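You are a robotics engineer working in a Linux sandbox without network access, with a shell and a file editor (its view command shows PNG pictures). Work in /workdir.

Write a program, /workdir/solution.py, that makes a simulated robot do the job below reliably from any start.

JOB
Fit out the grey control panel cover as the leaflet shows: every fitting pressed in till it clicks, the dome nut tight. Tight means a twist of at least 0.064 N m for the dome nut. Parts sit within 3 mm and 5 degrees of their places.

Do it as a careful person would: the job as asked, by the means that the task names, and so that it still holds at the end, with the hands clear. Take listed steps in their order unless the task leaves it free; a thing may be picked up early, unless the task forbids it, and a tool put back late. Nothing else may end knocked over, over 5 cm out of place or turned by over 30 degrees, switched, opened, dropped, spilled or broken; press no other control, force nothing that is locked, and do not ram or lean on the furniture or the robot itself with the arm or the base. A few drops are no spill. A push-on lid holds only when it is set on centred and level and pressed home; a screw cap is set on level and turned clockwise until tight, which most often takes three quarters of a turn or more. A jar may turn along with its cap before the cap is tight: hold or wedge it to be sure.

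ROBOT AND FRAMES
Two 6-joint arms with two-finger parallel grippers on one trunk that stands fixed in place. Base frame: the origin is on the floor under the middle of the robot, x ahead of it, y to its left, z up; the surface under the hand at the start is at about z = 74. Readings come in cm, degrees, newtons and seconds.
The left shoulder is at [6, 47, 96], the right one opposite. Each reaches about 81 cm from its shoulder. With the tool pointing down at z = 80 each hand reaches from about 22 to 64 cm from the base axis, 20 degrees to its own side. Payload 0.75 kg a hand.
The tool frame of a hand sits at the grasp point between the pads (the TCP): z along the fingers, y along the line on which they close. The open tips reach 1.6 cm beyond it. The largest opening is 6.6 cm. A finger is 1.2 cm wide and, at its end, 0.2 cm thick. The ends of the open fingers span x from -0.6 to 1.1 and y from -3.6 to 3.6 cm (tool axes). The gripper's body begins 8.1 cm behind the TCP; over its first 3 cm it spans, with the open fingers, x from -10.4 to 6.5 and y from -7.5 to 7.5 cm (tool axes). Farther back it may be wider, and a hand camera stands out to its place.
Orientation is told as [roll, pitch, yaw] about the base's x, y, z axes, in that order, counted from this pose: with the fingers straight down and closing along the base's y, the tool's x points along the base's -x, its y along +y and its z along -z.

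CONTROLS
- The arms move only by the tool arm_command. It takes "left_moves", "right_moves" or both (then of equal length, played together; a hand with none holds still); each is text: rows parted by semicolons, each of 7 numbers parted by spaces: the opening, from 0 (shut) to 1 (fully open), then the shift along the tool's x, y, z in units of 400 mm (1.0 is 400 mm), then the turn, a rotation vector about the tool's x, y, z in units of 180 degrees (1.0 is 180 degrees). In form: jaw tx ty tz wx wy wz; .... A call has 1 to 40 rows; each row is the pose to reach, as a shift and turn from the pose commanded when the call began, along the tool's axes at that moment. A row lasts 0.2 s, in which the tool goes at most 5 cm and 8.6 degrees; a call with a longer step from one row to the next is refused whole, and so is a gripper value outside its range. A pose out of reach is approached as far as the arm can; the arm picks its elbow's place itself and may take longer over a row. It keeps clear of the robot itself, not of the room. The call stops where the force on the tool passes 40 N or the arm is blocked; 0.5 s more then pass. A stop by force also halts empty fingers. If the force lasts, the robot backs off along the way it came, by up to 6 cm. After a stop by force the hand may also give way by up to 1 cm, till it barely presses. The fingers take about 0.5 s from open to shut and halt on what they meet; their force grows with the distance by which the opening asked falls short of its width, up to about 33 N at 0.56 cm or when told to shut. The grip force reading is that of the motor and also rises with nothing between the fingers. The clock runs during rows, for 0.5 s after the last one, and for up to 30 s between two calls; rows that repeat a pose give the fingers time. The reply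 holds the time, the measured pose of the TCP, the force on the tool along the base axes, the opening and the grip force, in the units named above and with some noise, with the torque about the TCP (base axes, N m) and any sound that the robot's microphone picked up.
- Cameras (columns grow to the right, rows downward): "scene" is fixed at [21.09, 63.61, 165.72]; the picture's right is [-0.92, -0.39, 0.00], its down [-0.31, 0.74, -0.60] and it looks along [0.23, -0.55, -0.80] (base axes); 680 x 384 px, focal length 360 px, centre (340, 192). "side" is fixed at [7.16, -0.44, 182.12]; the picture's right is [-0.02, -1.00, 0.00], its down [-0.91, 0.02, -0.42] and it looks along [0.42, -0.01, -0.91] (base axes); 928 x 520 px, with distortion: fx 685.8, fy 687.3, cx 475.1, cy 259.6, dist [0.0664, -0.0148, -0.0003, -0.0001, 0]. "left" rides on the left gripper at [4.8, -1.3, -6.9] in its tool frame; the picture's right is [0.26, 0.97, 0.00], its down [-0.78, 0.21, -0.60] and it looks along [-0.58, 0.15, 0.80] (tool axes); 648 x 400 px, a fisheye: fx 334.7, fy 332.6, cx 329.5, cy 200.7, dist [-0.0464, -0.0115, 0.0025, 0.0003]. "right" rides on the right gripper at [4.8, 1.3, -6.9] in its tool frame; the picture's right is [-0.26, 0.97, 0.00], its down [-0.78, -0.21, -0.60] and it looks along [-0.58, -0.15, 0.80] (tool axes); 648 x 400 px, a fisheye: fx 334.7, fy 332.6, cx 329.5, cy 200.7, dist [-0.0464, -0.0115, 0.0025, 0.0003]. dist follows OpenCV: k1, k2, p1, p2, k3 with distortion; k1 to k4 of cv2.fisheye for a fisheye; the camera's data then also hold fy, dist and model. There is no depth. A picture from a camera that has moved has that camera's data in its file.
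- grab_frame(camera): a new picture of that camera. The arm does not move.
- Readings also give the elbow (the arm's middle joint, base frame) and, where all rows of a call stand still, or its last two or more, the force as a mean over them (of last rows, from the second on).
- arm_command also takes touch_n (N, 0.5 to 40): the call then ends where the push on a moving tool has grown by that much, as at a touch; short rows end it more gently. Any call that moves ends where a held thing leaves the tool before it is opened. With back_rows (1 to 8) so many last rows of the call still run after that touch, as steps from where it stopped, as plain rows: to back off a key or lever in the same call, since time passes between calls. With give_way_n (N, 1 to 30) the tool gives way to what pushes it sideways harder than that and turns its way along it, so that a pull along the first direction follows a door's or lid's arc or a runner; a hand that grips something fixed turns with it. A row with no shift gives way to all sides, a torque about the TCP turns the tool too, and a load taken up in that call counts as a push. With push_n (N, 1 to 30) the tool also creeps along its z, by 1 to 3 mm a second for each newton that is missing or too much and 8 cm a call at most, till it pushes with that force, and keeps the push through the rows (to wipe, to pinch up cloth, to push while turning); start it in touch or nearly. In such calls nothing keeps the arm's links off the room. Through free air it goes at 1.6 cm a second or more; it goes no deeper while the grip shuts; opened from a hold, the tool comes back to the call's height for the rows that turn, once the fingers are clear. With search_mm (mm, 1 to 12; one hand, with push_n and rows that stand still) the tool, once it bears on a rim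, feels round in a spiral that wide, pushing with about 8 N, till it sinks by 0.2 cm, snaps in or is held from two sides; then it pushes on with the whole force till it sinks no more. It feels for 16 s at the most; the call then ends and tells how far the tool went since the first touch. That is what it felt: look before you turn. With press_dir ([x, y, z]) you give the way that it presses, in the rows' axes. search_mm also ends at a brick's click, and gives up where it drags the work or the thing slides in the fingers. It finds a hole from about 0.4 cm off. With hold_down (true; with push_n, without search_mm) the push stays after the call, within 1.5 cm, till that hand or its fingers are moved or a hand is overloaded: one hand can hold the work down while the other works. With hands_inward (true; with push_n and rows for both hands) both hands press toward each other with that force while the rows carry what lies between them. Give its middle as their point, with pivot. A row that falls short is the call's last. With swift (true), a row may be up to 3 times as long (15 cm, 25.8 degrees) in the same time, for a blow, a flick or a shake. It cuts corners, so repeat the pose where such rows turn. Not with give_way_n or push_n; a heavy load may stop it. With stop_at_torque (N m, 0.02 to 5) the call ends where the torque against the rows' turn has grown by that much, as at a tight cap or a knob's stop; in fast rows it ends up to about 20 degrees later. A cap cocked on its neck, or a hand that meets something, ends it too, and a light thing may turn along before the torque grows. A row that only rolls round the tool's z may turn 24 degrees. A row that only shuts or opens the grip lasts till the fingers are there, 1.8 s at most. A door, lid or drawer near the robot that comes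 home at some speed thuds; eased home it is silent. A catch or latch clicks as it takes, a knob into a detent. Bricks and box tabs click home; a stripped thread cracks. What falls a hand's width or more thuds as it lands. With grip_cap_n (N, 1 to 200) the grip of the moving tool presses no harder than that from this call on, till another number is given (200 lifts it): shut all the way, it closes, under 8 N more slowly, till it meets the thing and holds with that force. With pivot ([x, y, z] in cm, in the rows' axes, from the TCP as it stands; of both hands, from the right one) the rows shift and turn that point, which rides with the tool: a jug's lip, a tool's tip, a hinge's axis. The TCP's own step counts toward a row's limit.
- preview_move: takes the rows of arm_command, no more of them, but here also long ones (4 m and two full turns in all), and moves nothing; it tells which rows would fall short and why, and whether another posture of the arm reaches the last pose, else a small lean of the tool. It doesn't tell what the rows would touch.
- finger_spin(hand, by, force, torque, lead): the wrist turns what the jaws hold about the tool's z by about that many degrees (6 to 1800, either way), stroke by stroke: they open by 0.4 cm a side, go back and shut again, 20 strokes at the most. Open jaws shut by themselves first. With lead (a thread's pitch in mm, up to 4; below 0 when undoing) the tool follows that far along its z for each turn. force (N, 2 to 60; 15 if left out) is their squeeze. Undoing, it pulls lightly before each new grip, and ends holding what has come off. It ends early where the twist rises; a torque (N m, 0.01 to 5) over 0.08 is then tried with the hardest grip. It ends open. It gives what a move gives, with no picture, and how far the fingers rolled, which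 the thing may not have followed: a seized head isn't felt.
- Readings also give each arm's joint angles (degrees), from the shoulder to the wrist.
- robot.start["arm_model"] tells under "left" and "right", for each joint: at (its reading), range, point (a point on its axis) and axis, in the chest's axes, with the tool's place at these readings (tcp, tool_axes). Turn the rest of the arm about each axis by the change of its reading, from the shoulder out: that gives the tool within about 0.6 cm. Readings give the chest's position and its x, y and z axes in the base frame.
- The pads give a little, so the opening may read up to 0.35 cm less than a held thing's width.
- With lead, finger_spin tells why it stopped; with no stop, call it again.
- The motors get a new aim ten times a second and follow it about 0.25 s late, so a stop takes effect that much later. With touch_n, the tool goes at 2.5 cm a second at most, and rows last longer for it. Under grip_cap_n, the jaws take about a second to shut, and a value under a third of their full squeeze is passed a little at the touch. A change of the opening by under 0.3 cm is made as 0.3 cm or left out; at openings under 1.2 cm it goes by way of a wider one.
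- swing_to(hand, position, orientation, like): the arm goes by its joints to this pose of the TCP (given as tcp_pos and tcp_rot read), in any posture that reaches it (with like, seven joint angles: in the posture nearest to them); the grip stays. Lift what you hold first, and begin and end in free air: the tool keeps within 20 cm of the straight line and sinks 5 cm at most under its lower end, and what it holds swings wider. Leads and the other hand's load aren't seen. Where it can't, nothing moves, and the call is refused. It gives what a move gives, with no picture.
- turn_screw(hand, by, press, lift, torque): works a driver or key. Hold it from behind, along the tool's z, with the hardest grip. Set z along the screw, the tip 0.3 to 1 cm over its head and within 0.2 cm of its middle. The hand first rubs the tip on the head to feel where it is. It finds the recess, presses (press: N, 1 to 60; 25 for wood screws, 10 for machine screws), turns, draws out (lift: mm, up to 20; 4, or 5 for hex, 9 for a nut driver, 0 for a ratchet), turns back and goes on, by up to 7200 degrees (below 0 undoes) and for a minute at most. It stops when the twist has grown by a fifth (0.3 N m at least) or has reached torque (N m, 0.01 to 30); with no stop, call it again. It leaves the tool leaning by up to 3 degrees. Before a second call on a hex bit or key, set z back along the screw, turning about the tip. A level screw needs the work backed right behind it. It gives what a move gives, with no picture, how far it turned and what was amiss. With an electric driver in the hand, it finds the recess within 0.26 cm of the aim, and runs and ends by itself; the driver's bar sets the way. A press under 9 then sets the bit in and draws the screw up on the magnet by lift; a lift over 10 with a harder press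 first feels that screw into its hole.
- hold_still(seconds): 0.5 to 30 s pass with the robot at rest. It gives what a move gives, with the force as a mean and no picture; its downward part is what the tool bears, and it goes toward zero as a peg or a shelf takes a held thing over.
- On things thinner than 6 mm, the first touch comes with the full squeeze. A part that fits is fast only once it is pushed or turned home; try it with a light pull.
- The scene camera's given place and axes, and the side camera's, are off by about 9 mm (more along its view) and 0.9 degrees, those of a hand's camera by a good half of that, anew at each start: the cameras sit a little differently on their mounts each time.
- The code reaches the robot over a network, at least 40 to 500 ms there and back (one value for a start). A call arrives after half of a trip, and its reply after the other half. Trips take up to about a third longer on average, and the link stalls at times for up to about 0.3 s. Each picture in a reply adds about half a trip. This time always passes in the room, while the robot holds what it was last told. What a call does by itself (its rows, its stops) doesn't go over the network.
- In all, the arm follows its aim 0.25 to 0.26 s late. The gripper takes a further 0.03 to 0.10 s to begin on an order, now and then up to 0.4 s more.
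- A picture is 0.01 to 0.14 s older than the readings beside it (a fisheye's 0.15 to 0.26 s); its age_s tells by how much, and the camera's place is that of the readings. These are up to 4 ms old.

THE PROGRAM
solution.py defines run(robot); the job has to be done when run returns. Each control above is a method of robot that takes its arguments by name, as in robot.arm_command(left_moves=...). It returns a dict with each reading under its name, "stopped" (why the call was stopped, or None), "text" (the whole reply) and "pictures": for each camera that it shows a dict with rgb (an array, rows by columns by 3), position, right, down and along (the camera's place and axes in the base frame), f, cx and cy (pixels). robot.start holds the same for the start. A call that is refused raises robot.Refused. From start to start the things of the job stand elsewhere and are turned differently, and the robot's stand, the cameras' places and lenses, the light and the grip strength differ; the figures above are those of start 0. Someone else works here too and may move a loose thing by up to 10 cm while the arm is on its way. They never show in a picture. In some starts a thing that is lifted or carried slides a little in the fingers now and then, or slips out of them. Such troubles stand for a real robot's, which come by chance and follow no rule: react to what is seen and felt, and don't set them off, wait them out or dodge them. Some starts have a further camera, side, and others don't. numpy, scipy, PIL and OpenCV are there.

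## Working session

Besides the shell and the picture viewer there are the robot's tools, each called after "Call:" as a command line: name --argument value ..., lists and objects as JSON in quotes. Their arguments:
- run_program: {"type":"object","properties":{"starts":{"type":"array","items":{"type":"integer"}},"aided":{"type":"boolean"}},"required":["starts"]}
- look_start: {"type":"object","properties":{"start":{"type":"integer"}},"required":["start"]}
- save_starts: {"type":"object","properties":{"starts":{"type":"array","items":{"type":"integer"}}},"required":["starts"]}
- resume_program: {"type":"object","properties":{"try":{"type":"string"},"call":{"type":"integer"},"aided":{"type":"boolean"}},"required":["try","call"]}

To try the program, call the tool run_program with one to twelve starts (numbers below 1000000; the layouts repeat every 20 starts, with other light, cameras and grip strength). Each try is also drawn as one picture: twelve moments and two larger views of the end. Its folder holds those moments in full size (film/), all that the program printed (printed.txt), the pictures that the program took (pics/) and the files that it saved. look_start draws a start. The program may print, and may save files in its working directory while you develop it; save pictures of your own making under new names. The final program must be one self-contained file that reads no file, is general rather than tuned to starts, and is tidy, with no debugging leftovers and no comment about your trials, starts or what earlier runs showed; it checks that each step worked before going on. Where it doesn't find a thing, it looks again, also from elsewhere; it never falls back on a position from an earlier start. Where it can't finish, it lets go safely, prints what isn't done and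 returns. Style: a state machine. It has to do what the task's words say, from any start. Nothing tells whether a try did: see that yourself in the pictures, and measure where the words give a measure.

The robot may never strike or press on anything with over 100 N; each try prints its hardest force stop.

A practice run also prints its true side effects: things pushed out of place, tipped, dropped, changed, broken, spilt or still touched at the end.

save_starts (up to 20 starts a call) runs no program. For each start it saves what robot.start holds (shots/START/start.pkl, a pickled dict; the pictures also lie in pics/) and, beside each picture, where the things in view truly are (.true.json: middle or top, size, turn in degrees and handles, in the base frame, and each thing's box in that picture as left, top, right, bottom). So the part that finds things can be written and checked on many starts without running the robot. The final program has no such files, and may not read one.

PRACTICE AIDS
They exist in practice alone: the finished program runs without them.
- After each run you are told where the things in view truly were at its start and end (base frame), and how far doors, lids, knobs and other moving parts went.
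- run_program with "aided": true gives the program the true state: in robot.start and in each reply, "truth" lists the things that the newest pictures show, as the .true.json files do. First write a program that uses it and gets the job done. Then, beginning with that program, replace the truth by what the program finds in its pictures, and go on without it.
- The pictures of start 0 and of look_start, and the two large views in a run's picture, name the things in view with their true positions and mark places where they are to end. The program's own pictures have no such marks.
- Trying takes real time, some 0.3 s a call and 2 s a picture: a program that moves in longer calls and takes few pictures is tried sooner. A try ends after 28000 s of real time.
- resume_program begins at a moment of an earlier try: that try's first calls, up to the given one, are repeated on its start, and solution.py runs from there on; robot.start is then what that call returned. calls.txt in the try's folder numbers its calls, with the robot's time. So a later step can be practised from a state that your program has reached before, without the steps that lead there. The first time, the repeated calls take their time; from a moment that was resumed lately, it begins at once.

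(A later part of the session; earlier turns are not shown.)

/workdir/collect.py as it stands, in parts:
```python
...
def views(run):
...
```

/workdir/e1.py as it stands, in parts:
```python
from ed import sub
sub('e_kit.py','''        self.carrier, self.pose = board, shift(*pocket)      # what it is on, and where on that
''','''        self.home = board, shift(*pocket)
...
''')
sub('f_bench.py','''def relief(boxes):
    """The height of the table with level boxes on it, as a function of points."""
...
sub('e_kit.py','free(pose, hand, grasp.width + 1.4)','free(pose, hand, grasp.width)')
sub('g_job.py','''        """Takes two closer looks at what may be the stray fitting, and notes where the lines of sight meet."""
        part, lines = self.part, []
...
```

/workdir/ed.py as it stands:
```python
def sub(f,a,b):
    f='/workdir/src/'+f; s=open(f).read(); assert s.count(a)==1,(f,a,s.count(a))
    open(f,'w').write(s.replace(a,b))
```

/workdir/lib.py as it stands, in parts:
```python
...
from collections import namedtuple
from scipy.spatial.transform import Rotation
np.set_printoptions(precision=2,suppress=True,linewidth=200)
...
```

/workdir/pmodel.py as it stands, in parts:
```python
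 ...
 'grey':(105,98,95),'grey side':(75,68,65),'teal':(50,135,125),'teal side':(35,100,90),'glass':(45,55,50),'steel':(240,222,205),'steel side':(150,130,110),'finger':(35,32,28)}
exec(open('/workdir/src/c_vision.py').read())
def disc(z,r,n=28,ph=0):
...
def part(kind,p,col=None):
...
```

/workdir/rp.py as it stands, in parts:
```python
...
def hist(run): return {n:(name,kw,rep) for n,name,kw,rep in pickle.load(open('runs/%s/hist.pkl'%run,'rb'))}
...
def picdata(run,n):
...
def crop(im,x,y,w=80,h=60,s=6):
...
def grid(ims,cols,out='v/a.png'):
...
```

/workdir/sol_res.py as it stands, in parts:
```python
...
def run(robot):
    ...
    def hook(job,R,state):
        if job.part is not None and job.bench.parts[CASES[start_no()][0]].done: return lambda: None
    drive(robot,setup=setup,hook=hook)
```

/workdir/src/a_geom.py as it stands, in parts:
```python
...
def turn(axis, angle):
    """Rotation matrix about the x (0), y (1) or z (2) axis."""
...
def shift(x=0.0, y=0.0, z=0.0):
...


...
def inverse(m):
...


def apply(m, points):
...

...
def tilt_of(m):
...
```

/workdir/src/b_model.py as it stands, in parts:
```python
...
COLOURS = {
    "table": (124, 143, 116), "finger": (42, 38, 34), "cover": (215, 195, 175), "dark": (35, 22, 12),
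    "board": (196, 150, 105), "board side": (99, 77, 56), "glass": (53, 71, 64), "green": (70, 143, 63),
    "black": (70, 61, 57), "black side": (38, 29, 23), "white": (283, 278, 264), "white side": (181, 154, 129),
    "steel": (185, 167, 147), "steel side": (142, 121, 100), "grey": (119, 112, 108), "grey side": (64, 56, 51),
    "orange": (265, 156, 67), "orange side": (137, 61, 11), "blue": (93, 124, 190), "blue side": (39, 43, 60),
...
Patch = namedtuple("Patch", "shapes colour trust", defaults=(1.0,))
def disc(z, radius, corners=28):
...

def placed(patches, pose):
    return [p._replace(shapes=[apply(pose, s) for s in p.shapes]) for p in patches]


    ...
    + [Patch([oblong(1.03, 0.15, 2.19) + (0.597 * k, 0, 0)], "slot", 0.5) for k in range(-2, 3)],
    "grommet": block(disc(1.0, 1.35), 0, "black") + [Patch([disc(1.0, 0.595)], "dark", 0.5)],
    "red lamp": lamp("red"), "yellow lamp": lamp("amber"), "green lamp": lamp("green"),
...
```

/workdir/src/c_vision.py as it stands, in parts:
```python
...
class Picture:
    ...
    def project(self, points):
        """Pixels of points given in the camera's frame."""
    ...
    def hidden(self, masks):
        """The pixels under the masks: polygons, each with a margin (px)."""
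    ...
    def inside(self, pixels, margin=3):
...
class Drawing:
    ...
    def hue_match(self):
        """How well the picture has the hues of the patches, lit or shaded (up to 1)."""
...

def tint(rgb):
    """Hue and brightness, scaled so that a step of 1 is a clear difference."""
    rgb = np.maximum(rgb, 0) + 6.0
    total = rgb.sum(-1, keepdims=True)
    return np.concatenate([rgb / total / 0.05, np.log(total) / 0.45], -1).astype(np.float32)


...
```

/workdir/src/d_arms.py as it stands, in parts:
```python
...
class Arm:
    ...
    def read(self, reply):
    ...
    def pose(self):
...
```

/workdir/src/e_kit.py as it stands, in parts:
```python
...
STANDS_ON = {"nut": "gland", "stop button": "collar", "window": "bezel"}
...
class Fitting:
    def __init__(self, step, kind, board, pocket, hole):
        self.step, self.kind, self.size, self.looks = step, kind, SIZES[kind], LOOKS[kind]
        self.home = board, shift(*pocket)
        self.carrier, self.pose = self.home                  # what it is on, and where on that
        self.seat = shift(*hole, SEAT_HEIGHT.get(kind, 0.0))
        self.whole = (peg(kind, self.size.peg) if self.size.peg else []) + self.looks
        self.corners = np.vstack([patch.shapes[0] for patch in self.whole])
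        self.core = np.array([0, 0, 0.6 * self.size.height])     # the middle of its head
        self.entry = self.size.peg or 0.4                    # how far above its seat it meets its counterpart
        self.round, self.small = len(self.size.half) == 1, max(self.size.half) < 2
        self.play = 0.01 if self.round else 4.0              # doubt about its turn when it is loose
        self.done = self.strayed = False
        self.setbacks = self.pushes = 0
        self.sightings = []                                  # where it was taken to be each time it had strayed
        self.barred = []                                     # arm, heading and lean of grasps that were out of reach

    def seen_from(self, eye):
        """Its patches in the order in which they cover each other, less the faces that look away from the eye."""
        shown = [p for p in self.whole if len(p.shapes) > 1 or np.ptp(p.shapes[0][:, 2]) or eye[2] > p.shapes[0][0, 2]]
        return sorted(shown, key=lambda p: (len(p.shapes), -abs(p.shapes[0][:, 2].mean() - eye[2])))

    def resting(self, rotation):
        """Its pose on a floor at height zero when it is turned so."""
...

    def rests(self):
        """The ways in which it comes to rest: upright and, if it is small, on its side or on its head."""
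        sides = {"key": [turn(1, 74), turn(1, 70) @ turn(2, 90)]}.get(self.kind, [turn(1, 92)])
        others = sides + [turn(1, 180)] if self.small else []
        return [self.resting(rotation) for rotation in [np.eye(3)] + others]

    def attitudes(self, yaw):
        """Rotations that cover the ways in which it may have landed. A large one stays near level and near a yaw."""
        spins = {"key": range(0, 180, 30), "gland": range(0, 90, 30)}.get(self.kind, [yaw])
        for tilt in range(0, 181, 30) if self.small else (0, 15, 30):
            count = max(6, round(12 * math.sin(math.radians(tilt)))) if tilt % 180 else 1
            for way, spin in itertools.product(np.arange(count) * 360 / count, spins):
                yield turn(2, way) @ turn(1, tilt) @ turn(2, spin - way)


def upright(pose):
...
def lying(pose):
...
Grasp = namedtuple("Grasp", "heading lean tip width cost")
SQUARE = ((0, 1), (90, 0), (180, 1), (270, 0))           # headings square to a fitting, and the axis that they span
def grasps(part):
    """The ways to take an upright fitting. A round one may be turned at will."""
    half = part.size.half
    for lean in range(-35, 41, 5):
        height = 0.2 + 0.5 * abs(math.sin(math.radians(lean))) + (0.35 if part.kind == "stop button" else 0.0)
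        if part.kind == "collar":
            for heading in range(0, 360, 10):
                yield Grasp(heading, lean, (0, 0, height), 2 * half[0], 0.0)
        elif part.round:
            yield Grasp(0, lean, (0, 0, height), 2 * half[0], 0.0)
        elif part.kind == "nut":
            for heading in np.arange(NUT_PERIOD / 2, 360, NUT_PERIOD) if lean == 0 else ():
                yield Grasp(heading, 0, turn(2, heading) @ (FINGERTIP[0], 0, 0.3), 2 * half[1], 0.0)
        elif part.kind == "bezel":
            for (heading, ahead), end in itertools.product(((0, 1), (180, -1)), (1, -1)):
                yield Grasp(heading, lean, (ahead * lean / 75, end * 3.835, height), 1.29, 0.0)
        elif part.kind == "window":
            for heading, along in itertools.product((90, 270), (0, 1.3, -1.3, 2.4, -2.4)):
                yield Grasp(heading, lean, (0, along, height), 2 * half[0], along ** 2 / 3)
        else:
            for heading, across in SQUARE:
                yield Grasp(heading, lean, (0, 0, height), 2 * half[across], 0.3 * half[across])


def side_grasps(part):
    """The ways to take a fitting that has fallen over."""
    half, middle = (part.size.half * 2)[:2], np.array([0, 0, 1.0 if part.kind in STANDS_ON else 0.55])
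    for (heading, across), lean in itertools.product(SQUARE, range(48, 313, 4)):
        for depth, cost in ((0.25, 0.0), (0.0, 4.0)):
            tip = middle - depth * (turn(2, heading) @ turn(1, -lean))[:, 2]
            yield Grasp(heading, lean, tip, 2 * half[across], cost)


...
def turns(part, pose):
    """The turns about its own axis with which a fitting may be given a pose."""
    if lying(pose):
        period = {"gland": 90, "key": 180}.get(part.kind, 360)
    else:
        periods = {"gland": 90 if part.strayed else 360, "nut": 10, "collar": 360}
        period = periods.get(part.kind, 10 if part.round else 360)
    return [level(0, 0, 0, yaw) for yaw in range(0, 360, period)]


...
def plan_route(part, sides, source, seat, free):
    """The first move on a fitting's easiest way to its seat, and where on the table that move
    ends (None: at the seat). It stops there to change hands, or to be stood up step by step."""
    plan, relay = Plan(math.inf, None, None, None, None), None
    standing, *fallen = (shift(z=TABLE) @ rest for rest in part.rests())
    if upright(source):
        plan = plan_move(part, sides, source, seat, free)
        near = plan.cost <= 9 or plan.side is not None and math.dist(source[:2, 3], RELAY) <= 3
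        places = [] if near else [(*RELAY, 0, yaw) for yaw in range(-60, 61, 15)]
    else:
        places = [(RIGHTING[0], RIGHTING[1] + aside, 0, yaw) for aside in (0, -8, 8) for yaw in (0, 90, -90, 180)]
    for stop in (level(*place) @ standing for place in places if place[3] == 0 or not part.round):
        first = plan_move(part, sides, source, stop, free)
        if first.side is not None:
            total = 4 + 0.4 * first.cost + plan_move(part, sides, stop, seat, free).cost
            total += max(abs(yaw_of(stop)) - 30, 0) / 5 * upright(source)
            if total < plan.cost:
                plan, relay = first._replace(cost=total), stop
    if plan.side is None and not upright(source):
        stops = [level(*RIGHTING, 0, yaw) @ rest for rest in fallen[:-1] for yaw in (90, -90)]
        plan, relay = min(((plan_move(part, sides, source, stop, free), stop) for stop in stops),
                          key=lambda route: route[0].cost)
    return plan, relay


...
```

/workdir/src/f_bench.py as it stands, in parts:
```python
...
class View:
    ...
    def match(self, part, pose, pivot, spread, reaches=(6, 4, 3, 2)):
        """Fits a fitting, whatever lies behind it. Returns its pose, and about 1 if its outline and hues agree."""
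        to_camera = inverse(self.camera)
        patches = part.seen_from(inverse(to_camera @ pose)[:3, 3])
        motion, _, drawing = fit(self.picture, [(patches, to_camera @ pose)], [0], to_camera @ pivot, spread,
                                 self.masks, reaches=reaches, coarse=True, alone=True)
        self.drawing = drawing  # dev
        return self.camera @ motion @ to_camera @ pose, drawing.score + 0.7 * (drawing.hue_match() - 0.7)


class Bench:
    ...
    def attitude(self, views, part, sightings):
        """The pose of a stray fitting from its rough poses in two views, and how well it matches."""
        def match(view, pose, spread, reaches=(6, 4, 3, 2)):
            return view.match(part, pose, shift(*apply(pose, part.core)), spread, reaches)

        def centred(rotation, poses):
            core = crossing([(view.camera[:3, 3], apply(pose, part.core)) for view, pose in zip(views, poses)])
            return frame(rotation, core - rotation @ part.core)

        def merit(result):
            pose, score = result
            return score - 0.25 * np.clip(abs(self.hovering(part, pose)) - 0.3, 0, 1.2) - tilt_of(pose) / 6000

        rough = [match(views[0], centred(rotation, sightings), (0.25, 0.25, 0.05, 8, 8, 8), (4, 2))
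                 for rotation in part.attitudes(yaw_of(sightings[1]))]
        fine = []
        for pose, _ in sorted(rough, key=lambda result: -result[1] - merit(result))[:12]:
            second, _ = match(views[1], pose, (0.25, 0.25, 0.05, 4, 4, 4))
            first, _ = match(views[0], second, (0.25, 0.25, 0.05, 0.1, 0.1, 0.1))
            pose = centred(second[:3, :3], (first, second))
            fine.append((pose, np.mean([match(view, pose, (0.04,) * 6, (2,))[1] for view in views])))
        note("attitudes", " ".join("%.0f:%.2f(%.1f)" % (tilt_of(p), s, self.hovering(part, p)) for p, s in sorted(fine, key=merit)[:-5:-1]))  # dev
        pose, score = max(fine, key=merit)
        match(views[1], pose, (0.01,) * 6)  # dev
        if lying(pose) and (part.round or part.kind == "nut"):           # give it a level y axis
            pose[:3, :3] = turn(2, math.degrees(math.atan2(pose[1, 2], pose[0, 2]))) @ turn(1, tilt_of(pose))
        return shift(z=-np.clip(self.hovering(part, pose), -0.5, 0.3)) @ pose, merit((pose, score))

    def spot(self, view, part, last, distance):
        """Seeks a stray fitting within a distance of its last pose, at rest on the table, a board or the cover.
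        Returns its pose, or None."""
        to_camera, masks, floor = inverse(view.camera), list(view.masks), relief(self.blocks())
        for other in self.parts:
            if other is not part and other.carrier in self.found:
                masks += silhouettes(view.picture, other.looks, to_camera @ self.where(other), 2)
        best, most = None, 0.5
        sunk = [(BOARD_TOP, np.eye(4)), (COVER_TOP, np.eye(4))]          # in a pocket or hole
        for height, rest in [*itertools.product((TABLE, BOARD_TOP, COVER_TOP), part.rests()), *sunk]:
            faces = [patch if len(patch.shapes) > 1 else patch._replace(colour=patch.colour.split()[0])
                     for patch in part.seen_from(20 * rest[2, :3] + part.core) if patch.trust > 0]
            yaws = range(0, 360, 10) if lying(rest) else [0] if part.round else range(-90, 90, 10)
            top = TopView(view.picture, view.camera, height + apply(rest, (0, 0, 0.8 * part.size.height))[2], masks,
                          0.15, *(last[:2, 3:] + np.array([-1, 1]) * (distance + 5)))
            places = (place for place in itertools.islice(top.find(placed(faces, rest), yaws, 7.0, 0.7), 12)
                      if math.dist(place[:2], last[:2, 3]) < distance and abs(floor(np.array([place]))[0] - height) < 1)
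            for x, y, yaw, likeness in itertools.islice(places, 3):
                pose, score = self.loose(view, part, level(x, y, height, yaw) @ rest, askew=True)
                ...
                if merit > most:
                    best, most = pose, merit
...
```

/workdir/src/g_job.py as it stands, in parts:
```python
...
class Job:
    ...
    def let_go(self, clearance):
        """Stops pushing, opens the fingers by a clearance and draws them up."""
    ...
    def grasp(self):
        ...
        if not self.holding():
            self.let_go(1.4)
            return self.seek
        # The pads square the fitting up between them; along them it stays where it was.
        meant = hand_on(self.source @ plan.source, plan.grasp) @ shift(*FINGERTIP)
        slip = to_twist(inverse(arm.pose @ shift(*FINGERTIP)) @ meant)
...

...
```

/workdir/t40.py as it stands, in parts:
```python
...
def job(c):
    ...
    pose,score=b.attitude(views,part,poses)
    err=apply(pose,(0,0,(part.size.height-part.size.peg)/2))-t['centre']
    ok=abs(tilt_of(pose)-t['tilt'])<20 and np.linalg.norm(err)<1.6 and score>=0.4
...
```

View /workdir/v/a.png

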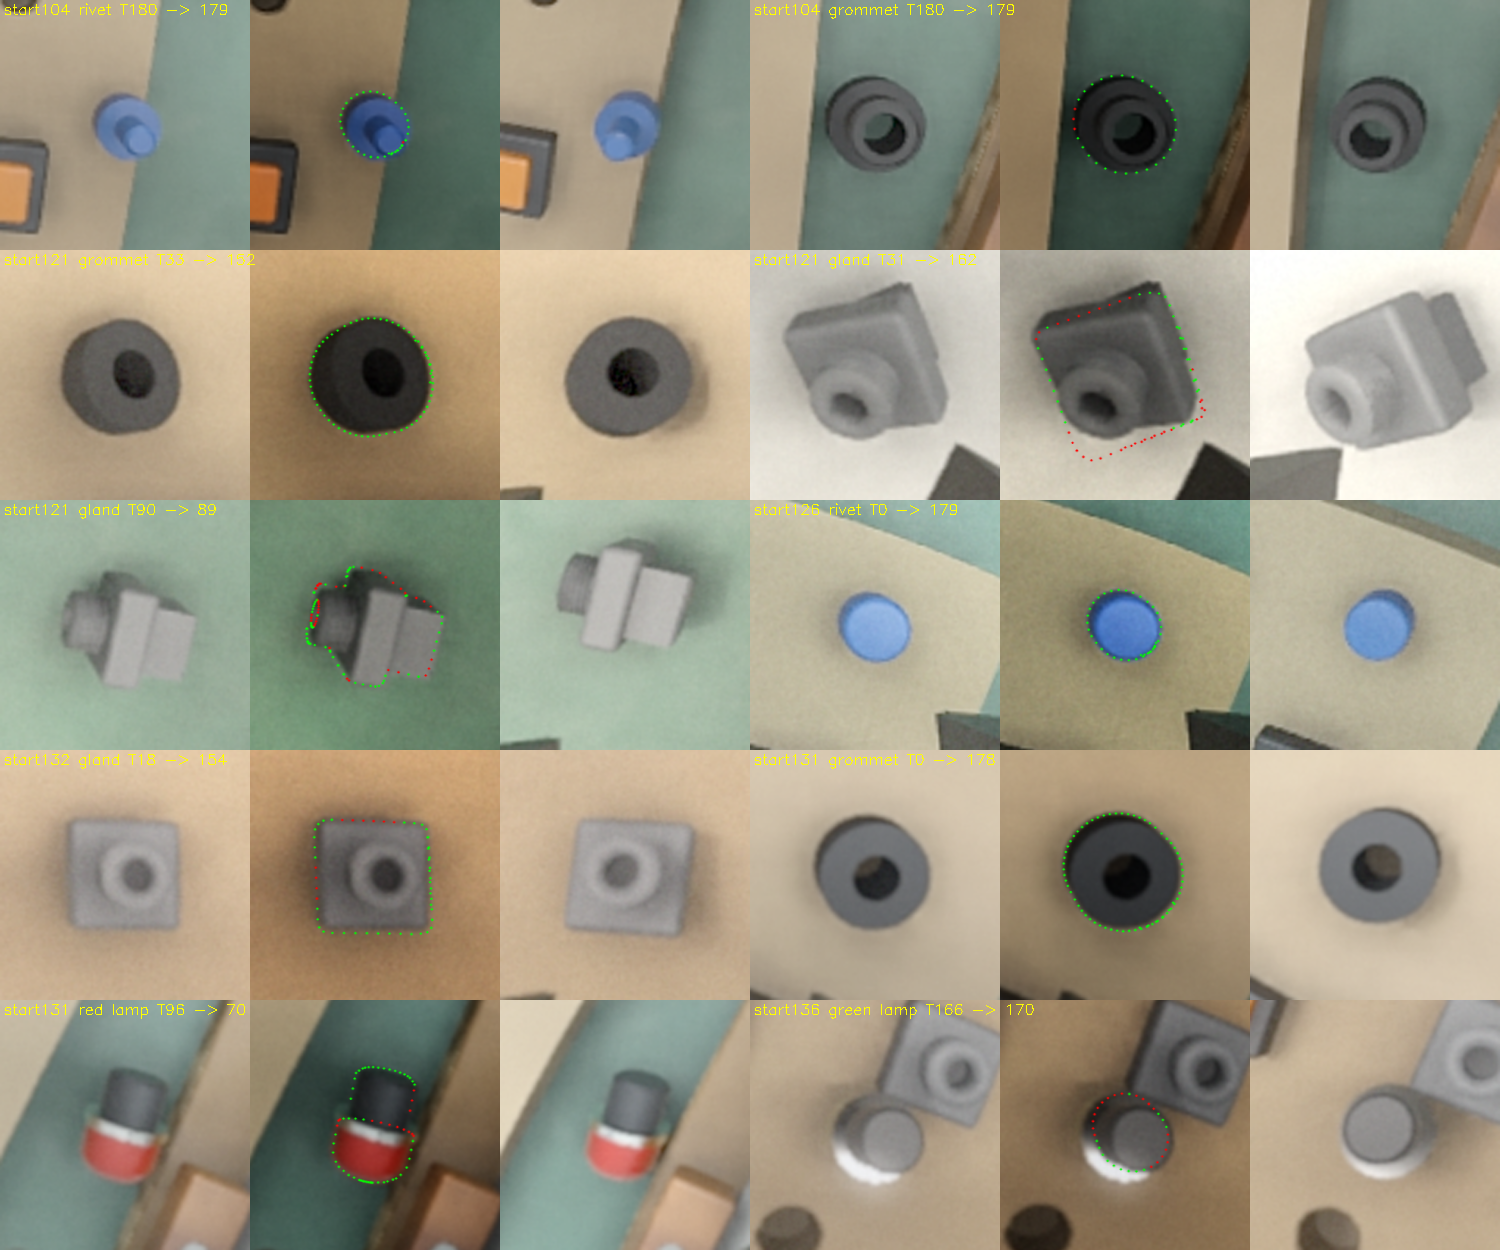

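```bash
cd /workdir && cat > t42.py <<'E'
from rp import *
ims=[]
for run,name,at in (('033_start131','cable gland',(29,50)),('032_start132','display bezel',(71,8)),('032_start104','vent grille',(62,-17)),('033_start136','cable gland',(49,49))):
    h=hist(run); got=[]
    for n in h:
        if h[n][0]!='grab_frame' or h[n][1]['camera'] not in('left','right'): continue
        for x in h[n][2].get('truth',[]):
            if x['name']==name and math.dist(x['centre'][:2],at)<1.5 and x['tilt']>100:
                d=picdata(run,n); P=Picture(d); c=apply(inverse(P.pose),x['centre']); q=P.project(c)
                if P.inside(q,40): got.append((np.linalg.norm(c),n,q,d['rgb']))
    got.sort(key=lambda e:e[0])
    for dist,n,q,rgb in (got[:6:2]+[got[0]]*3)[:3] if got else []:
        g=(255*(rgb[:,:,::-1]/255.)**0.6).astype(np.uint8); ims.append(cv2.resize(crop(g,*q,180,180,1),(360,360),interpolation=cv2.INTER_CUBIC))
grid(ims,6)
E
python3 t42.py
```

```text
(no output)
```

View /workdir/v/a.png

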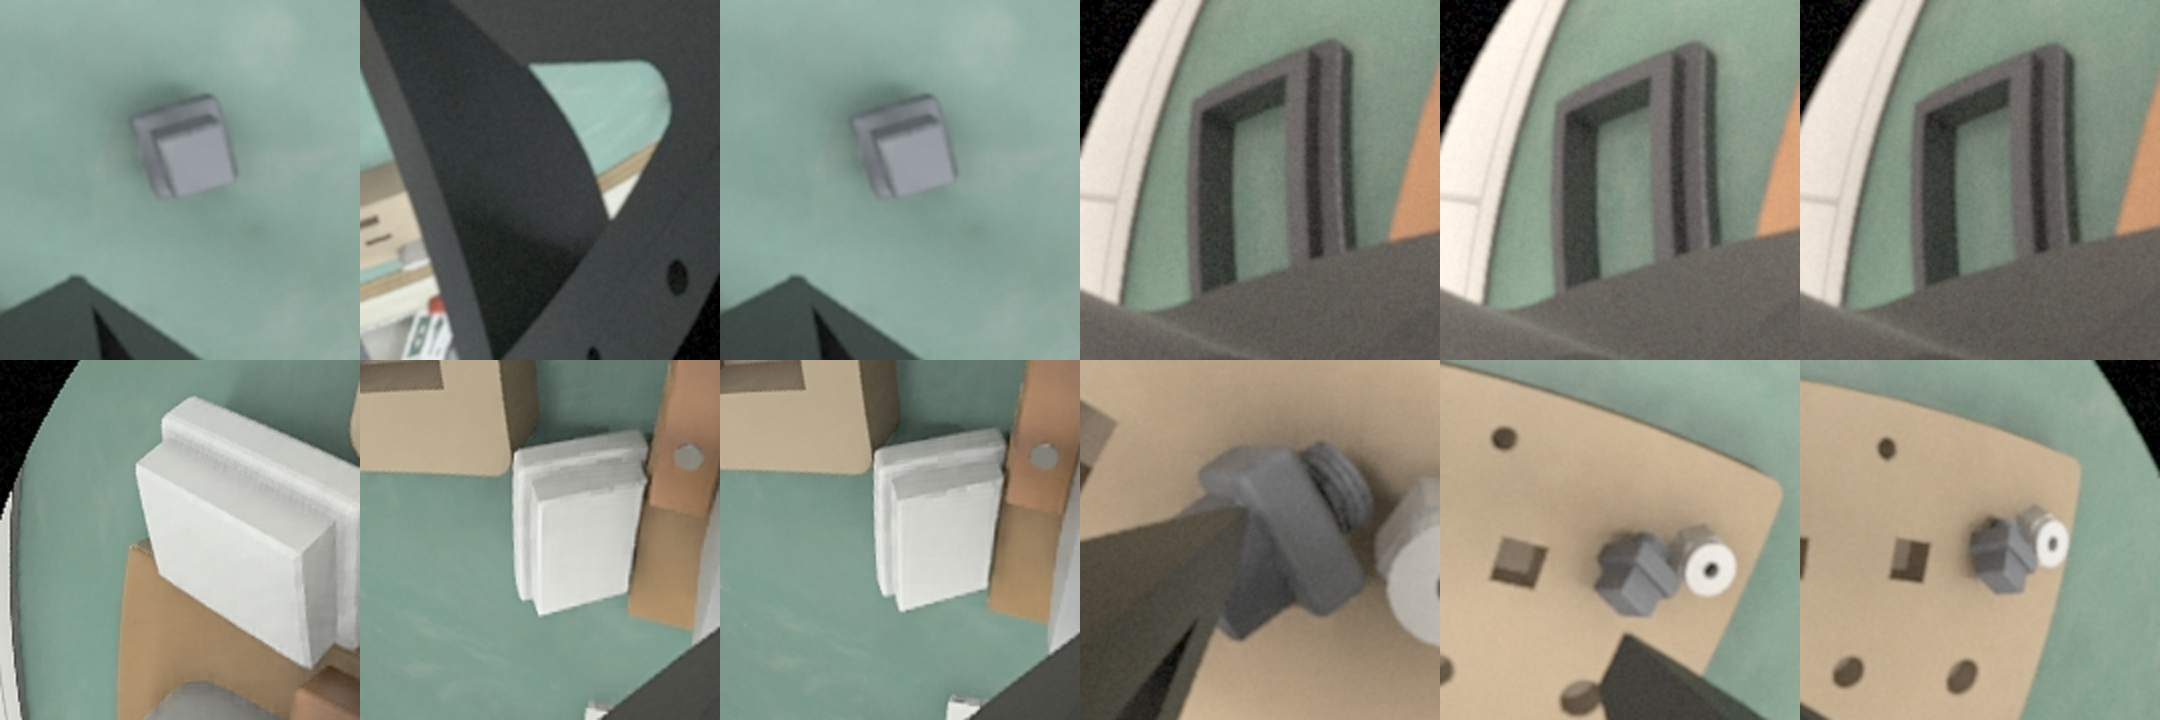

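```bash
cd /workdir && python3 - <<'E'
from ed import sub
sub('e_kit.py','''        shown = [p for p in self.whole if len(p.shapes) > 1 or np.ptp(p.shapes[0][:, 2]) or eye[2] > p.shapes[0][0, 2]]
''','''        shown = [p for p in self.whole if len(p.shapes) > 1 or facets(p.shapes[0], eye)]
''')
sub('b_model.py','''def placed(patches, pose):''','''def facets(points, eye):
    """The corners and the normal of each facet of a convex solid, or of a level face, that is turned toward the eye."""
    if np.ptp(points[:, 2]) == 0:
        normal = np.array([0, 0, np.sign(points[0, 2])])
        return [(points, normal)] if normal @ (eye - points[0]) > 0 else []
    hull = ConvexHull(points)
    toward = hull.equations @ np.r_[eye, 1] > 0
    return list(zip(points[hull.simplices[toward]], hull.equations[toward, :3]))


def placed(patches, pose):''')
sub('b_model.py','''+ [Patch([disc(1.0, 0.595)], "dark", 0.5)],''','''+ [Patch([disc(z, 0.595)], "dark", 0.5) for z in (1.0, -0.9)],''')
sub('c_vision.py','''def tint(rgb):''','''def shade_match(picture, patches, pose, upward, masks):
    """How well the light and shade within a body's outline go with its pose, if it is lit from above (up to 1)."""
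    drawn, eye = np.zeros((picture.height, picture.width), np.float32), inverse(pose)[:3, 3]
    for patch in patches:
        lit = math.log(sum(COLOURS[patch.colour])) + 0.6 * ("side" in patch.colour)
        for corners, normal in (facet for points in patch.shapes for facet in facets(points, eye)):
            pixels = np.round(picture.project(apply(pose, corners)) * 8).astype(np.int32)
            cv2.fillPoly(drawn, [pixels], (lit + 0.6 * normal @ upward) * (len(patch.shapes) == 1), shift=3)
    within = (cv2.erode(drawn, np.ones((3, 3))) > 0) & ~picture.hidden(masks)
    if within.sum() < 20:
        return 0.0
    spread = np.cov(drawn[within], np.log(picture.rgb[within].sum(1) + 15)) + 0.003 * np.eye(2)
    return spread[0, 1] / math.sqrt(spread[0, 0] * spread[1, 1])


def tint(rgb):''')
sub('f_bench.py','''        return self.camera @ motion @ to_camera @ pose, drawing.score + 0.7 * (drawing.hue_match() - 0.7)
''','''        pose = self.camera @ motion @ to_camera @ pose
        shade = shade_match(self.picture, patches, to_camera @ pose, pose[2, :3], self.masks)
        self.shade = shade  # dev
        return pose, drawing.score + 0.7 * (drawing.hue_match() - 0.7) + 0.5 * (shade - 0.6)
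''')
sub('f_bench.py','and about 1 if its outline and hues agree.','and about 1 if its outline, hues and shade agree.')
for f in ('lib.py','build.py'):
    s=open(f).read().replace('from scipy.spatial.transform import Rotation','from scipy.spatial import ConvexHull\nfrom scipy.spatial.transform import Rotation'); open(f,'w').write(s)
s=open('t40.py').read().replace("    err=apply(pose","    sh=[]\n    for v in views: v.match(part,pose,shift(*apply(pose,part.core)),(0.04,)*6,(2,)); sh.append(v.shade)\n    head+=' sh%s'%np.round(sh,2)\n    err=apply(pose"); open('t40.py','w').write(s)
E
time python3 t40.py o2.txt; grep BAD o2.txt | cut -c1-190; grep ^ok o2.txt | awk '{$1=$2=$3="";print}' | sed 's/ \[ *[-0-9].*//; s/lamp//; s/  */ /g' | sort | tr '\n' ';'
```

```text
82 ok 75
BAD 032_start121 168 rivet T62 sh[0.4 0.5] -> 5 0.73 [-0.7 -0.3  0.2] 5:0.87(-0.8) 59:0.74(0.0) 33:0.69(0.0) 85:0.65(0.1) 11s
BAD 032_start121 792 gland T31 sh[0.23 0.3 ] -> 155 0.49 [-0.5  0.1  0.4] 155:0.59(-0.6) 30:0.57(-0.7) 156:0.55(-0.6) 128:0.38(-0.3) 20s
BAD 032_start121 843 gland T33 sh[0.27 0.28] -> 155 0.46 [-0.6  0.1  0.4] 155:0.52(-0.4) 155:0.52(-0.6) 174:0.57(-1.2) 174:0.54(-1.1) 20s
BAD 033_start125 638 bezel T15 NOT SPOTTED
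BAD 033_start131 183 rivet T180 sh[0.28 0.56] -> 61 -0.42 [ 4.2  0.4 -5.4] 61:-0.11(-7.9) 62:-0.14(-7.9) 94:-0.16(-6.5) 92:-0.20(-6.6) 5s
BAD 033_start136 435 green lamp T166 NOT SPOTTED
BAD 055_start281 20 bezel T42 NOT SPOTTED
 bezel T0 sh[-0.02 -0.11] -> 1 0.68; bezel T0 sh[-0.16 -0.03] -> 0 0.68; bezel T13 sh[0. 0.] -> 12 0.72; collar T0 sh[0.15 0.7 ] -> 1 0.73; gland T0 sh[0.78 0.76] -> 1 1.11; gland T18 sh[0.73 0.67] -> 20 1.00; gland T30 sh[0.82 0.75] -> 29 1.10; gland T34 sh[0.34 0.26] -> 37 0.88; gland T90 sh[0.59 0.6 ] -> 89 0.64; green T96 sh[0.52 0.34] -> 93 0.78; green T96 sh[0.59 0.62] -> 97 0.93; green T96 sh[0.68 0.65] -> 96 0.93; green T96 sh[0.69 0.37] -> 89 0.81; green T96 sh[0.69 0.62] -> 88 0.98; grille T0 sh[0.69 0.69] -> 1 0.87; grille T0 sh[0.7 0.68] -> 1 0.84; grille T0 sh[0.7 0.76] -> 2 0.93; grille T0 sh[0.71 0.69] -> 1 0.89; grille T0 sh[0.71 0.76] -> 2 0.91; grille T0 sh[0.76 0.72] -> 1 0.87; grille T0 sh[0.76 0.74] -> 1 0.90; grille T18 sh[0.76 0.72] -> 18 0.87; grommet T0 sh[0.84 0.81] -> 0 1.12; grommet T0 sh[0.85 0.83] -> 1 1.12; grommet T180 sh[0.65 0.71] -> 179 0.88; grommet T26 sh[0.78 0.86] -> 26 1.13; grommet T28 sh[0.75 0.81] -> 27 1.12; grommet T33 sh[0.83 0.81] -> 31 1.11; grommet T35 sh[0.8 0.82] -> 32 1.12; grommet T35 sh[0.82 0.81] -> 33 1.11; grommet T69 sh[0.32 0.45] -> 68 0.97; key T0 sh[0.88 0.92] -> 2 1.24; key T0 sh[0.89 0.94] -> 0 1.24; key T0 sh[0.89 0.95] -> 2 1.23; key T118 sh[0.44 0.29] -> 116 0.43; key T135 sh[0.73 0.43] -> 134 1.08; key T180 sh[0.65 0.79] -> 179 1.17; key T34 sh[0.89 0.92] -> 34 1.24; key T35 sh[0.88 0.94] -> 35 1.26; key T90 sh[0.69 0.88] -> 91 0.89; red T0 sh[0.25 0.39] -> 3 0.76; red T0 sh[0.39 0.47] -> 3 0.79; red T96 sh[0.41 0.47] -> 92 0.51; red T96 sh[0.61 0.66] -> 96 0.97; red T96 sh[0.65 0.64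] -> 91 0.76; rivet T0 sh[0.69 0.89] -> 1 1.11; rivet T0 sh[0.76 0.87] -> 2 1.15; rivet T0 sh[0.77 0.76] -> 2 1.12; rivet T0 sh[0.79 0.7 ] -> 2 1.09; rivet T0 sh[0.79 0.9 ] -> 2 1.15; rivet T0 sh[0.86 0.74] -> 1 1.14; rivet T180 sh[0.53 0.66] -> 176 0.87; rivet T180 sh[0.6 0.53] -> 180 0.99; rivet T180 sh[0.61 0.71] -> 175 0.84; rivet T180 sh[0.65 0.61] -> 180 0.99; rivet T180 sh[0.65 0.64] -> 179 1.04; rivet T180 sh[0.68 0.65] -> 180 1.01; rivet T46 sh[0.56 0.24] -> 34 0.76; rivet T49 sh[0.31 0.33] -> 54 0.79; rivet T50 sh[0.15 0.45] -> 53 0.77; rivet T92 sh[0.3 0.62] -> 95 0.75; rivet T92 sh[0.47 0.38] -> 86 0.73; rivet T92 sh[0.58 0.33] -> 91 0.99; rivet T92 sh[0.6 0.57] -> 90 0.99; rivet T92 sh[0.6 0.7] -> 92 0.93; rivet T92 sh[0.61 0.51] -> 90 1.02; rivet T92 sh[0.63 0.66] -> 93 1.08; rivet T92 sh[0.64 0.64] -> 90 0.92; rivet T92 sh[0.65 0.65] -> 91 1.04; rivet T92 sh[0.66 0.61] -> 90 0.93; rivet T92 sh[0.66 0.74] -> 92 0.97; rivet T92 sh[0.75 0.62] -> 91 1.04; yellow T0 sh[0.19 0.16] -> 3 0.74; yellow T96 sh[0.64 0.6 ] -> 94 0.82; yellow T96 sh[0.71 0.73] -> 97 0.99;
real	7m33.065s
user	14m36.791s
sys	0m8.890s
```

```bash
cd /workdir && python3 - <<'E'
from ed import sub
sub('c_vision.py','''    spread = np.cov(drawn[within], np.log(picture.rgb[within].sum(1) + 15)) + 0.003 * np.eye(2)
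    return spread[0, 1] / math.sqrt(spread[0, 0] * spread[1, 1])
''','''    spread = np.cov(drawn[within], np.log(picture.rgb[within].sum(1) + 15)) + 0.01
    return 2 * spread[0, 1] / spread.trace()
''')
sub('f_bench.py','''        fine = []
        for pose, _ in sorted(rough, key=lambda result: -result[1] - merit(result))[:12]:
''','''        rough.sort(key=lambda result: -result[1] - merit(result))
        ways = [[pose for pose, _ in rough if tilt_of(pose) // 60.1 == way][:5] for way in range(3)]
        fine = []
        for pose in itertools.chain(*ways):
''')
sub('f_bench.py','0.5 * (shade - 0.6)','0.5 * (shade - 0.7)')
sub('e_kit.py','''        """Rotations that cover the ways in which it may have landed. A large one stays near level and near a yaw."""
        spins = {"key": range(0, 180, 30), "gland": range(0, 90, 30)}.get(self.kind, [yaw])
        for tilt in range(0, 181, 30) if self.small else (0, 15, 30):
''','''        """Rotations that cover the ways in which it may have landed. A large one lies along or across a yaw."""
        spins = {"key": range(0, 180, 30), "gland": range(0, 90, 30)}.get(
            self.kind, [yaw] if self.small or self.round else [yaw, yaw + 90])
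        for tilt in range(0, 181, 30) if self.small else (0, 15, 30, 48, 70, 90, 120, 145, 163, 180):
''')
E
time python3 t40.py o2.txt; grep BAD o2.txt | cut -c1-190; grep ^ok o2.txt | grep "bezel\|collar\|gland\|key T1\|grille T18\|red\|yellow" | awk '{$1=$2=$3="";print}' | sed 's/\(-> [0-9]* [0-9.]*\) \[[^]]*\]/\1/; s/lamp//; s/  */ /g' | sort
```

```text
82 ok 74
BAD 032_start104 27 rivet T92 sh[0.53 0.51] -> 58 0.64 [ 0.2 -0.6  0.4] 58:0.65(0.0) 85:0.64(0.0) 121:0.54(0.0) 30:0.50(-0.5) 6s
BAD 032_start121 792 gland T31 sh[0.42 0.37] -> 159 0.64 [-0.6  0.1  0.2] 159:0.67(-0.1) 154:0.67(-0.5) 135:0.58(-0.7) 28:0.42(-0.9) 13s
BAD 032_start121 843 gland T33 sh[0.36 0.43] -> 155 0.49 [-0.6  0.1  0.4] 155:0.55(-0.4) 155:0.55(-0.6) 174:0.60(-1.2) 98:0.38(-0.7) 13s
BAD 032_start121 893 gland T34 sh[0.23 0.42] -> 130 0.50 [-0.5  0.1  0.2] 130:0.62(-0.7) 173:0.52(-0.3) 95:0.44(-0.7) 154:0.46(-0.8) 12s
BAD 033_start125 638 bezel T15 NOT SPOTTED
BAD 033_start131 183 rivet T180 sh[0.34 0.38] -> 92 -0.38 [ 4.   0.8 -4.6] 92:-0.07(-6.6) 94:-0.08(-6.5) 120:-0.12(-6.5) 32:-0.19(-8.6) 6s
BAD 033_start136 435 green lamp T166 NOT SPOTTED
BAD 055_start281 20 bezel T42 NOT SPOTTED
 bezel T0 sh[0.1 0.38] -> 0 0.80 0:0.80(-0.1) 0:0.80(-0.1) 1:0.79(-0.1) 0:0.79(-0.1) 14s
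 bezel T0 sh[0.3 0.25] -> 1 0.80 1:0.80(0.0) 1:0.80(0.0) 1:0.80(0.0) 1:0.80(0.0) 12s
 bezel T13 sh[0.41 0.55] -> 12 0.91 12:0.91(-0.1) 12:0.90(-0.2) 12:0.90(-0.2) 12:0.90(-0.2) 12s
 collar T0 sh[0.85 0.95] -> 2 0.91 2:0.91(-0.1) 2:0.90(-0.1) 2:0.90(-0.1) 3:0.89(-0.1) 7s
 gland T0 sh[0.71 0.73] -> 1 1.04 1:1.04(0.0) 19:0.58(-0.1) 27:0.50(-0.0) 22:0.42(0.1) 12s
 gland T18 sh[0.6 0.58] -> 20 0.89 20:0.89(0.0) 152:0.79(-0.2) 5:0.68(0.0) 150:0.68(0.0) 17s
 gland T30 sh[0.77 0.7 ] -> 32 0.96 32:0.97(-0.1) 32:0.94(-0.1) 155:0.83(-0.1) 156:0.82(-0.3) 13s
 gland T90 sh[0.63 0.62] -> 89 0.62 89:0.64(0.3) 91:0.38(0.3) 92:0.37(0.1) 61:0.35(-0.3) 11s
 grille T18 sh[0.62 0.72] -> 18 0.79 18:0.79(0.0) 18:0.79(0.0) 19:0.79(0.0) 19:0.78(0.0) 11s
 key T118 sh[0.67 0.64] -> 112 0.80 112:0.82(0.0) 117:0.53(-0.6) 131:0.51(-0.7) 153:0.35(-0.4) 24s
 key T135 sh[0.79 0.58] -> 134 1.10 134:1.12(-0.2) 133:1.06(-0.3) 154:0.83(-0.3) 154:0.82(-0.6) 22s
 key T180 sh[0.72 0.83] -> 179 1.15 179:1.18(0.0) 178:1.16(0.0) 163:0.77(-0.2) 163:0.64(-0.2) 19s
 red T0 sh[0.31 0.4 ] -> 3 0.73 3:0.73(-0.1) 26:0.64(-0.9) 27:0.62(-0.9) 27:0.54(-1.0) 7s
 red T0 sh[0.4 0.46] -> 3 0.74 3:0.74(-0.0) 27:0.71(-0.8) 29:0.56(-0.9) 28:0.57(-0.9) 8s
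 red T96 sh[0.45 0.49] -> 92 0.47 92:0.49(0.0) 91:0.46(-0.3) 70:0.38(-0.1) 89:0.27(0.0) 6s
 red T96 sh[0.63 0.63] -> 96 0.92 96:0.93(0.1) 82:0.67(0.2) 121:0.57(0.1) 119:0.34(0.2) 6s
 red T96 sh[0.66 0.67] -> 91 0.72 91:0.73(0.1) 115:0.69(-0.2) 87:0.66(-0.0) 113:0.48(-0.1) 7s
 yellow T0 sh[0.27 0.27] -> 3 0.74 3:0.74(-0.1) 30:0.56(-0.9) 26:0.46(-0.7) 61:0.37(-0.8) 6s
 yellow T96 sh[0.65 0.61] -> 94 0.78 94:0.80(0.0) 90:0.45(0.1) 118:0.41(0.1) 90:0.36(-0.0) 6s
 yellow T96 sh[0.71 0.75] -> 97 0.94 97:0.96(0.0) 90:0.52(0.0) 64:0.47(-0.3) 91:0.36(0.1) 6s
real	6m20.960s
user	12m23.561s
sys	0m8.374s
```

```bash
cd /workdir && python3 - <<'E'
from ed import sub
sub('e_kit.py','''        self.core = np.array([0, 0, 0.6 * self.size.height])     # the middle of its head''','''        self.core = np.array([0, 0, 0.5 if kind == "gland" else 0.6 * self.size.height])     # the middle of its head''')
sub('c_vision.py','''    within = (cv2.erode(drawn, np.ones((3, 3))) > 0) & ~picture.hidden(masks)
    if within.sum() < 20:
        return 0.0
    spread = np.cov(drawn[within], np.log(picture.rgb[within].sum(1) + 15)) + 0.01
''','''    within = (cv2.erode(drawn, np.ones((5, 5))) > 0) & ~picture.hidden(masks)
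    if within.sum() < 20:
        return 0.0
    pair = np.array([drawn[within], np.log(picture.rgb[within].sum(1) + 15)])
    spread = np.cov(np.clip(pair - np.median(pair, axis=1)[:, None], -0.6, 0.6)) + 0.01
''')
sub('e_kit.py','''        """The ways in which it comes to rest: upright and, if it is small, on its side or on its head."""
        sides = {"key": [turn(1, 74), turn(1, 70) @ turn(2, 90)]}.get(self.kind, [turn(1, 92)])
        others = sides + [turn(1, 180)] if self.small else []
        return [self.resting(rotation) for rotation in [np.eye(3)] + others]
''','''        """The ways in which it comes to rest: upright, on its side (a large one leans on something), on its head."""
        if self.small:
            sides = [turn(1, 74), turn(1, 70) @ turn(2, 90)] if self.kind == "key" else [turn(1, 92)]
        else:
            sides = [turn(1, 38) @ turn(2, spin) for spin in ([0] if self.round else [0, 90])]
        return [self.resting(rotation) for rotation in (np.eye(3), *sides, turn(1, 180))]
''')
sub('f_bench.py','''            yaws = range(0, 360, 10) if lying(rest) else''','''            yaws = range(0, 360, 10) if 20 < tilt_of(rest) < 160 else''')
sub('f_bench.py','''abs(floor(np.array([place]))[0] - height) < 1)''','''abs(floor(np.array([place]))[0] - height) < step)''')
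sub('f_bench.py','''            places = (place for place in''','''            step = 3.0 if upright(rest) and tilt_of(rest) > 20 else 1.0          # it may lean on a higher thing
            places = (place for place in''')
E
time python3 t40.py o2.txt; grep BAD o2.txt | cut -c1-190; grep ^ok o2.txt | grep "bezel\|collar\|gland\|key T1\|grille T18\|red\|yellow" | awk '{$1=$2=$3="";print}' | sed 's/\(-> [0-9]* [0-9.]*\) \[[^]]*\]/\1/; s/lamp//; s/  */ /g' | sort
```

```text
82 ok 79
BAD 032_start132 888 gland T18 sh[0.37 0.37] -> 152 0.80 [-0.8  0.1  0.5] 152:0.83(-0.0) 28:0.80(-0.0) 150:0.73(-0.1) 3:0.66(0.0) 10s
BAD 033_start131 183 rivet T180 sh[0.37 0.44] -> 92 -0.36 [ 4.   0.8 -4.6] 92:-0.04(-6.6) 94:-0.08(-6.5) 120:-0.10(-6.5) 32:-0.13(-8.6) 5s
BAD 033_start136 435 green lamp T166 NOT SPOTTED
 bezel T0 sh[0.19 0.4 ] -> 0 0.83 0:0.83(-0.1) 0:0.83(-0.1) 0:0.83(-0.1) 1:0.83(-0.1) 17s
 bezel T0 sh[0.34 0.39] -> 1 0.85 1:0.85(0.0) 1:0.85(0.0) 1:0.85(0.0) 1:0.84(0.0) 14s
 bezel T13 sh[0.41 0.6 ] -> 12 0.93 12:0.93(-0.1) 12:0.91(-0.1) 12:0.91(-0.2) 12:0.91(-0.2) 12s
 bezel T15 sh[0.64 0.48] -> 16 0.84 16:0.85(-0.0) 16:0.84(-0.0) 16:0.84(-0.0) 16:0.84(-0.0) 11s
 bezel T42 sh[0.35 0.45] -> 41 0.79 41:0.80(-0.1) 41:0.80(-0.1) 41:0.80(-0.1) 41:0.79(-0.1) 13s
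 collar T0 sh[0.88 0.93] -> 2 0.92 2:0.92(-0.1) 2:0.92(-0.1) 2:0.92(-0.1) 1:0.92(-0.1) 8s
 gland T0 sh[0.72 0.72] -> 1 1.03 1:1.03(0.0) 154:0.74(0.3) 174:0.75(0.5) 149:0.64(-0.1) 10s
 gland T30 sh[0.83 0.85] -> 28 1.08 28:1.09(-0.0) 31:1.06(-0.1) 155:0.84(-0.3) 148:0.76(-0.2) 11s
 gland T31 sh[0.56 0.71] -> 25 0.68 25:0.68(-0.1) 37:0.71(-0.4) 155:0.59(-0.3) 147:0.53(-0.6) 14s
 gland T33 sh[0.21 0.41] -> 35 0.59 35:0.64(-0.5) 150:0.65(-0.6) 128:0.58(-0.6) 174:0.57(-0.8) 14s
 gland T34 sh[0.42 0.48] -> 38 0.91 38:0.92(-0.1) 117:0.55(-0.7) 55:0.43(-0.3) 50:0.48(-0.5) 13s
 gland T90 sh[0.82 0.58] -> 90 0.65 90:0.69(0.4) 92:0.45(0.1) 62:0.39(-0.2) 152:0.39(0.1) 13s
 grille T18 sh[0.9 0.89] -> 19 0.90 19:0.90(0.0) 18:0.90(0.0) 18:0.90(0.0) 19:0.89(0.0) 17s
 key T118 sh[0.57 0.33] -> 116 0.42 116:0.44(0.0) 123:0.35(0.0) 127:0.26(0.3) 125:0.21(-0.1) 17s
 key T135 sh[0.86 0.63] -> 134 1.11 134:1.13(-0.2) 133:1.08(-0.3) 154:0.86(-0.3) 154:0.85(-0.6) 16s
 key T180 sh[0.74 0.87] -> 179 1.16 179:1.19(0.0) 178:1.18(0.0) 163:0.79(-0.2) 163:0.68(-0.2) 20s
 red T0 sh[0.44 0.61] -> 3 0.81 3:0.81(-0.1) 26:0.77(-0.9) 27:0.70(-0.9) 27:0.59(-1.0) 5s
 red T0 sh[0.65 0.69] -> 3 0.86 3:0.86(-0.0) 27:0.82(-0.8) 28:0.67(-0.9) 29:0.64(-0.9) 8s
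 red T96 sh[0.66 0.72] -> 92 0.59 92:0.60(0.0) 91:0.54(-0.3) 118:0.50(0.0) 70:0.44(-0.1) 6s
 red T96 sh[0.68 0.73] -> 96 0.95 96:0.97(0.1) 82:0.73(0.2) 121:0.59(0.1) 119:0.39(0.2) 7s
 red T96 sh[0.84 0.73] -> 91 0.80 91:0.81(0.1) 115:0.76(-0.2) 87:0.67(-0.1) 113:0.52(-0.1) 5s
 yellow T0 sh[0.7 0.77] -> 3 0.98 3:0.98(-0.1) 26:0.73(-0.7) 30:0.69(-0.9) 63:0.38(-0.7) 6s
 yellow T96 sh[0.65 0.66] -> 94 0.79 94:0.81(0.0) 90:0.52(0.1) 118:0.51(0.1) 90:0.44(-0.0) 8s
 yellow T96 sh[0.74 0.82] -> 97 0.97 97:0.98(0.0) 90:0.58(0.0) 91:0.45(0.1) 119:0.43(0.2) 6s
real	6m45.997s
user	13m6.464s
sys	0m5.492s
```

```bash
cd /workdir && python3 - <<'E'
from ed import sub
sub('e_kit.py','''    def rests(self):
        """The ways in which it comes to rest: upright, on its side (a large one leans on something), on its head."""''','''    def rests(self, slope=38):
        """The ways in which it comes to rest: upright, on its side (a large one at a slope), and on its head."""''')
sub('e_kit.py','sides = [turn(1, 38) @','sides = [turn(1, slope) @')
sub('e_kit.py','for rest in part.rests())\n','for rest in part.rests(78))      # a large one topples from there\n')
sub('e_kit.py','''        elif part.kind == "bezel":
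''','''        elif part.kind == "bezel":
            for heading in (90, 270) if part.strayed else ():
                yield Grasp(heading, lean, (0, 0, height), 2 * half[0], 4.0)
''')
sub('e_kit.py','''1.0 if part.kind in STANDS_ON else 0.55])
    for (heading, across), lean in itertools.product(SQUARE, range(48, 313, 4)):
        for depth, cost in ((0.25, 0.0), (0.0, 4.0)):
''','''1.0 if part.kind in ("nut", "stop button") else 0.55])
    for (heading, across), lean in itertools.product(SQUARE, range(48, 313, 4)):
        for depth, cost in ((0.25, 0.0), (0.0, 4.0)) if half[across] < 3 else ():
''')
sub('e_kit.py','''        period = {"gland": 90, "key": 180}.get(part.kind, 360)
    else:
        periods = {"gland": 90 if part.strayed else 360, "nut": 10, "collar": 360}
''','''        period = {"gland": 90, "nut": 360}.get(part.kind, 360 if part.round else 180)
    else:
        periods = {"gland": 90 if part.strayed else 360, "nut": 10, "collar": 360 if upright(pose) else 10}
''')
sub('f_bench.py','tilt_of(pose) / 6000','tilt_of(pose) / 3000')
sub('f_bench.py','''        fine = []
        for pose in itertools.chain(*ways):
            second, _ = match(views[1], pose, (0.25, 0.25, 0.05, 4, 4, 4))
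            first, _ = match(views[0], second, (0.25, 0.25, 0.05, 0.1, 0.1, 0.1))
            pose = centred(second[:3, :3], (first, second))
            fine.append((pose, np.mean([match(view, pose, (0.04,) * 6, (2,))[1] for view in views])))
''','''        fine = [polished(pose) for pose in itertools.chain(*ways)]
        fine += [polished(pose) for pose, _ in sorted(fine, key=merit)[-5:]]
''')
sub('f_bench.py','''        def merit(result):
''','''        def polished(pose):
            second, _ = match(views[1], pose, (0.25, 0.25, 0.05, 5, 5, 5))
            first, _ = match(views[0], second, (0.25, 0.25, 0.05, 0.1, 0.1, 0.1))
            pose = centred(second[:3, :3], (first, second))
            return pose, np.mean([match(view, pose, (0.04,) * 6, (2,))[1] for view in views])

        def merit(result):
''')
sub('g_job.py','''        self.let_go(1.4)
        return self.choose

    def aim''','''        self.let_go(1.4)
        return self.choose if part.small or upright(self.relay) else self.seek

    def aim''')
E
grep -n "lying(pose) and" src/f_bench.py; cp sol_res.py solution.py; sed -i 's/if job.part is not None and job.bench.parts\[CASES\[start_no()\]\[0\]\].done: return lambda: None/if state.__name__=="choose" and job.bench.parts[CASES[start_no()][0]].done: return lambda: None/' sol_res.py; cp sol_res.py solution.py
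```

```text
264:        if lying(pose) and (part.round or part.kind == "nut"):           # give it a level y axis
```

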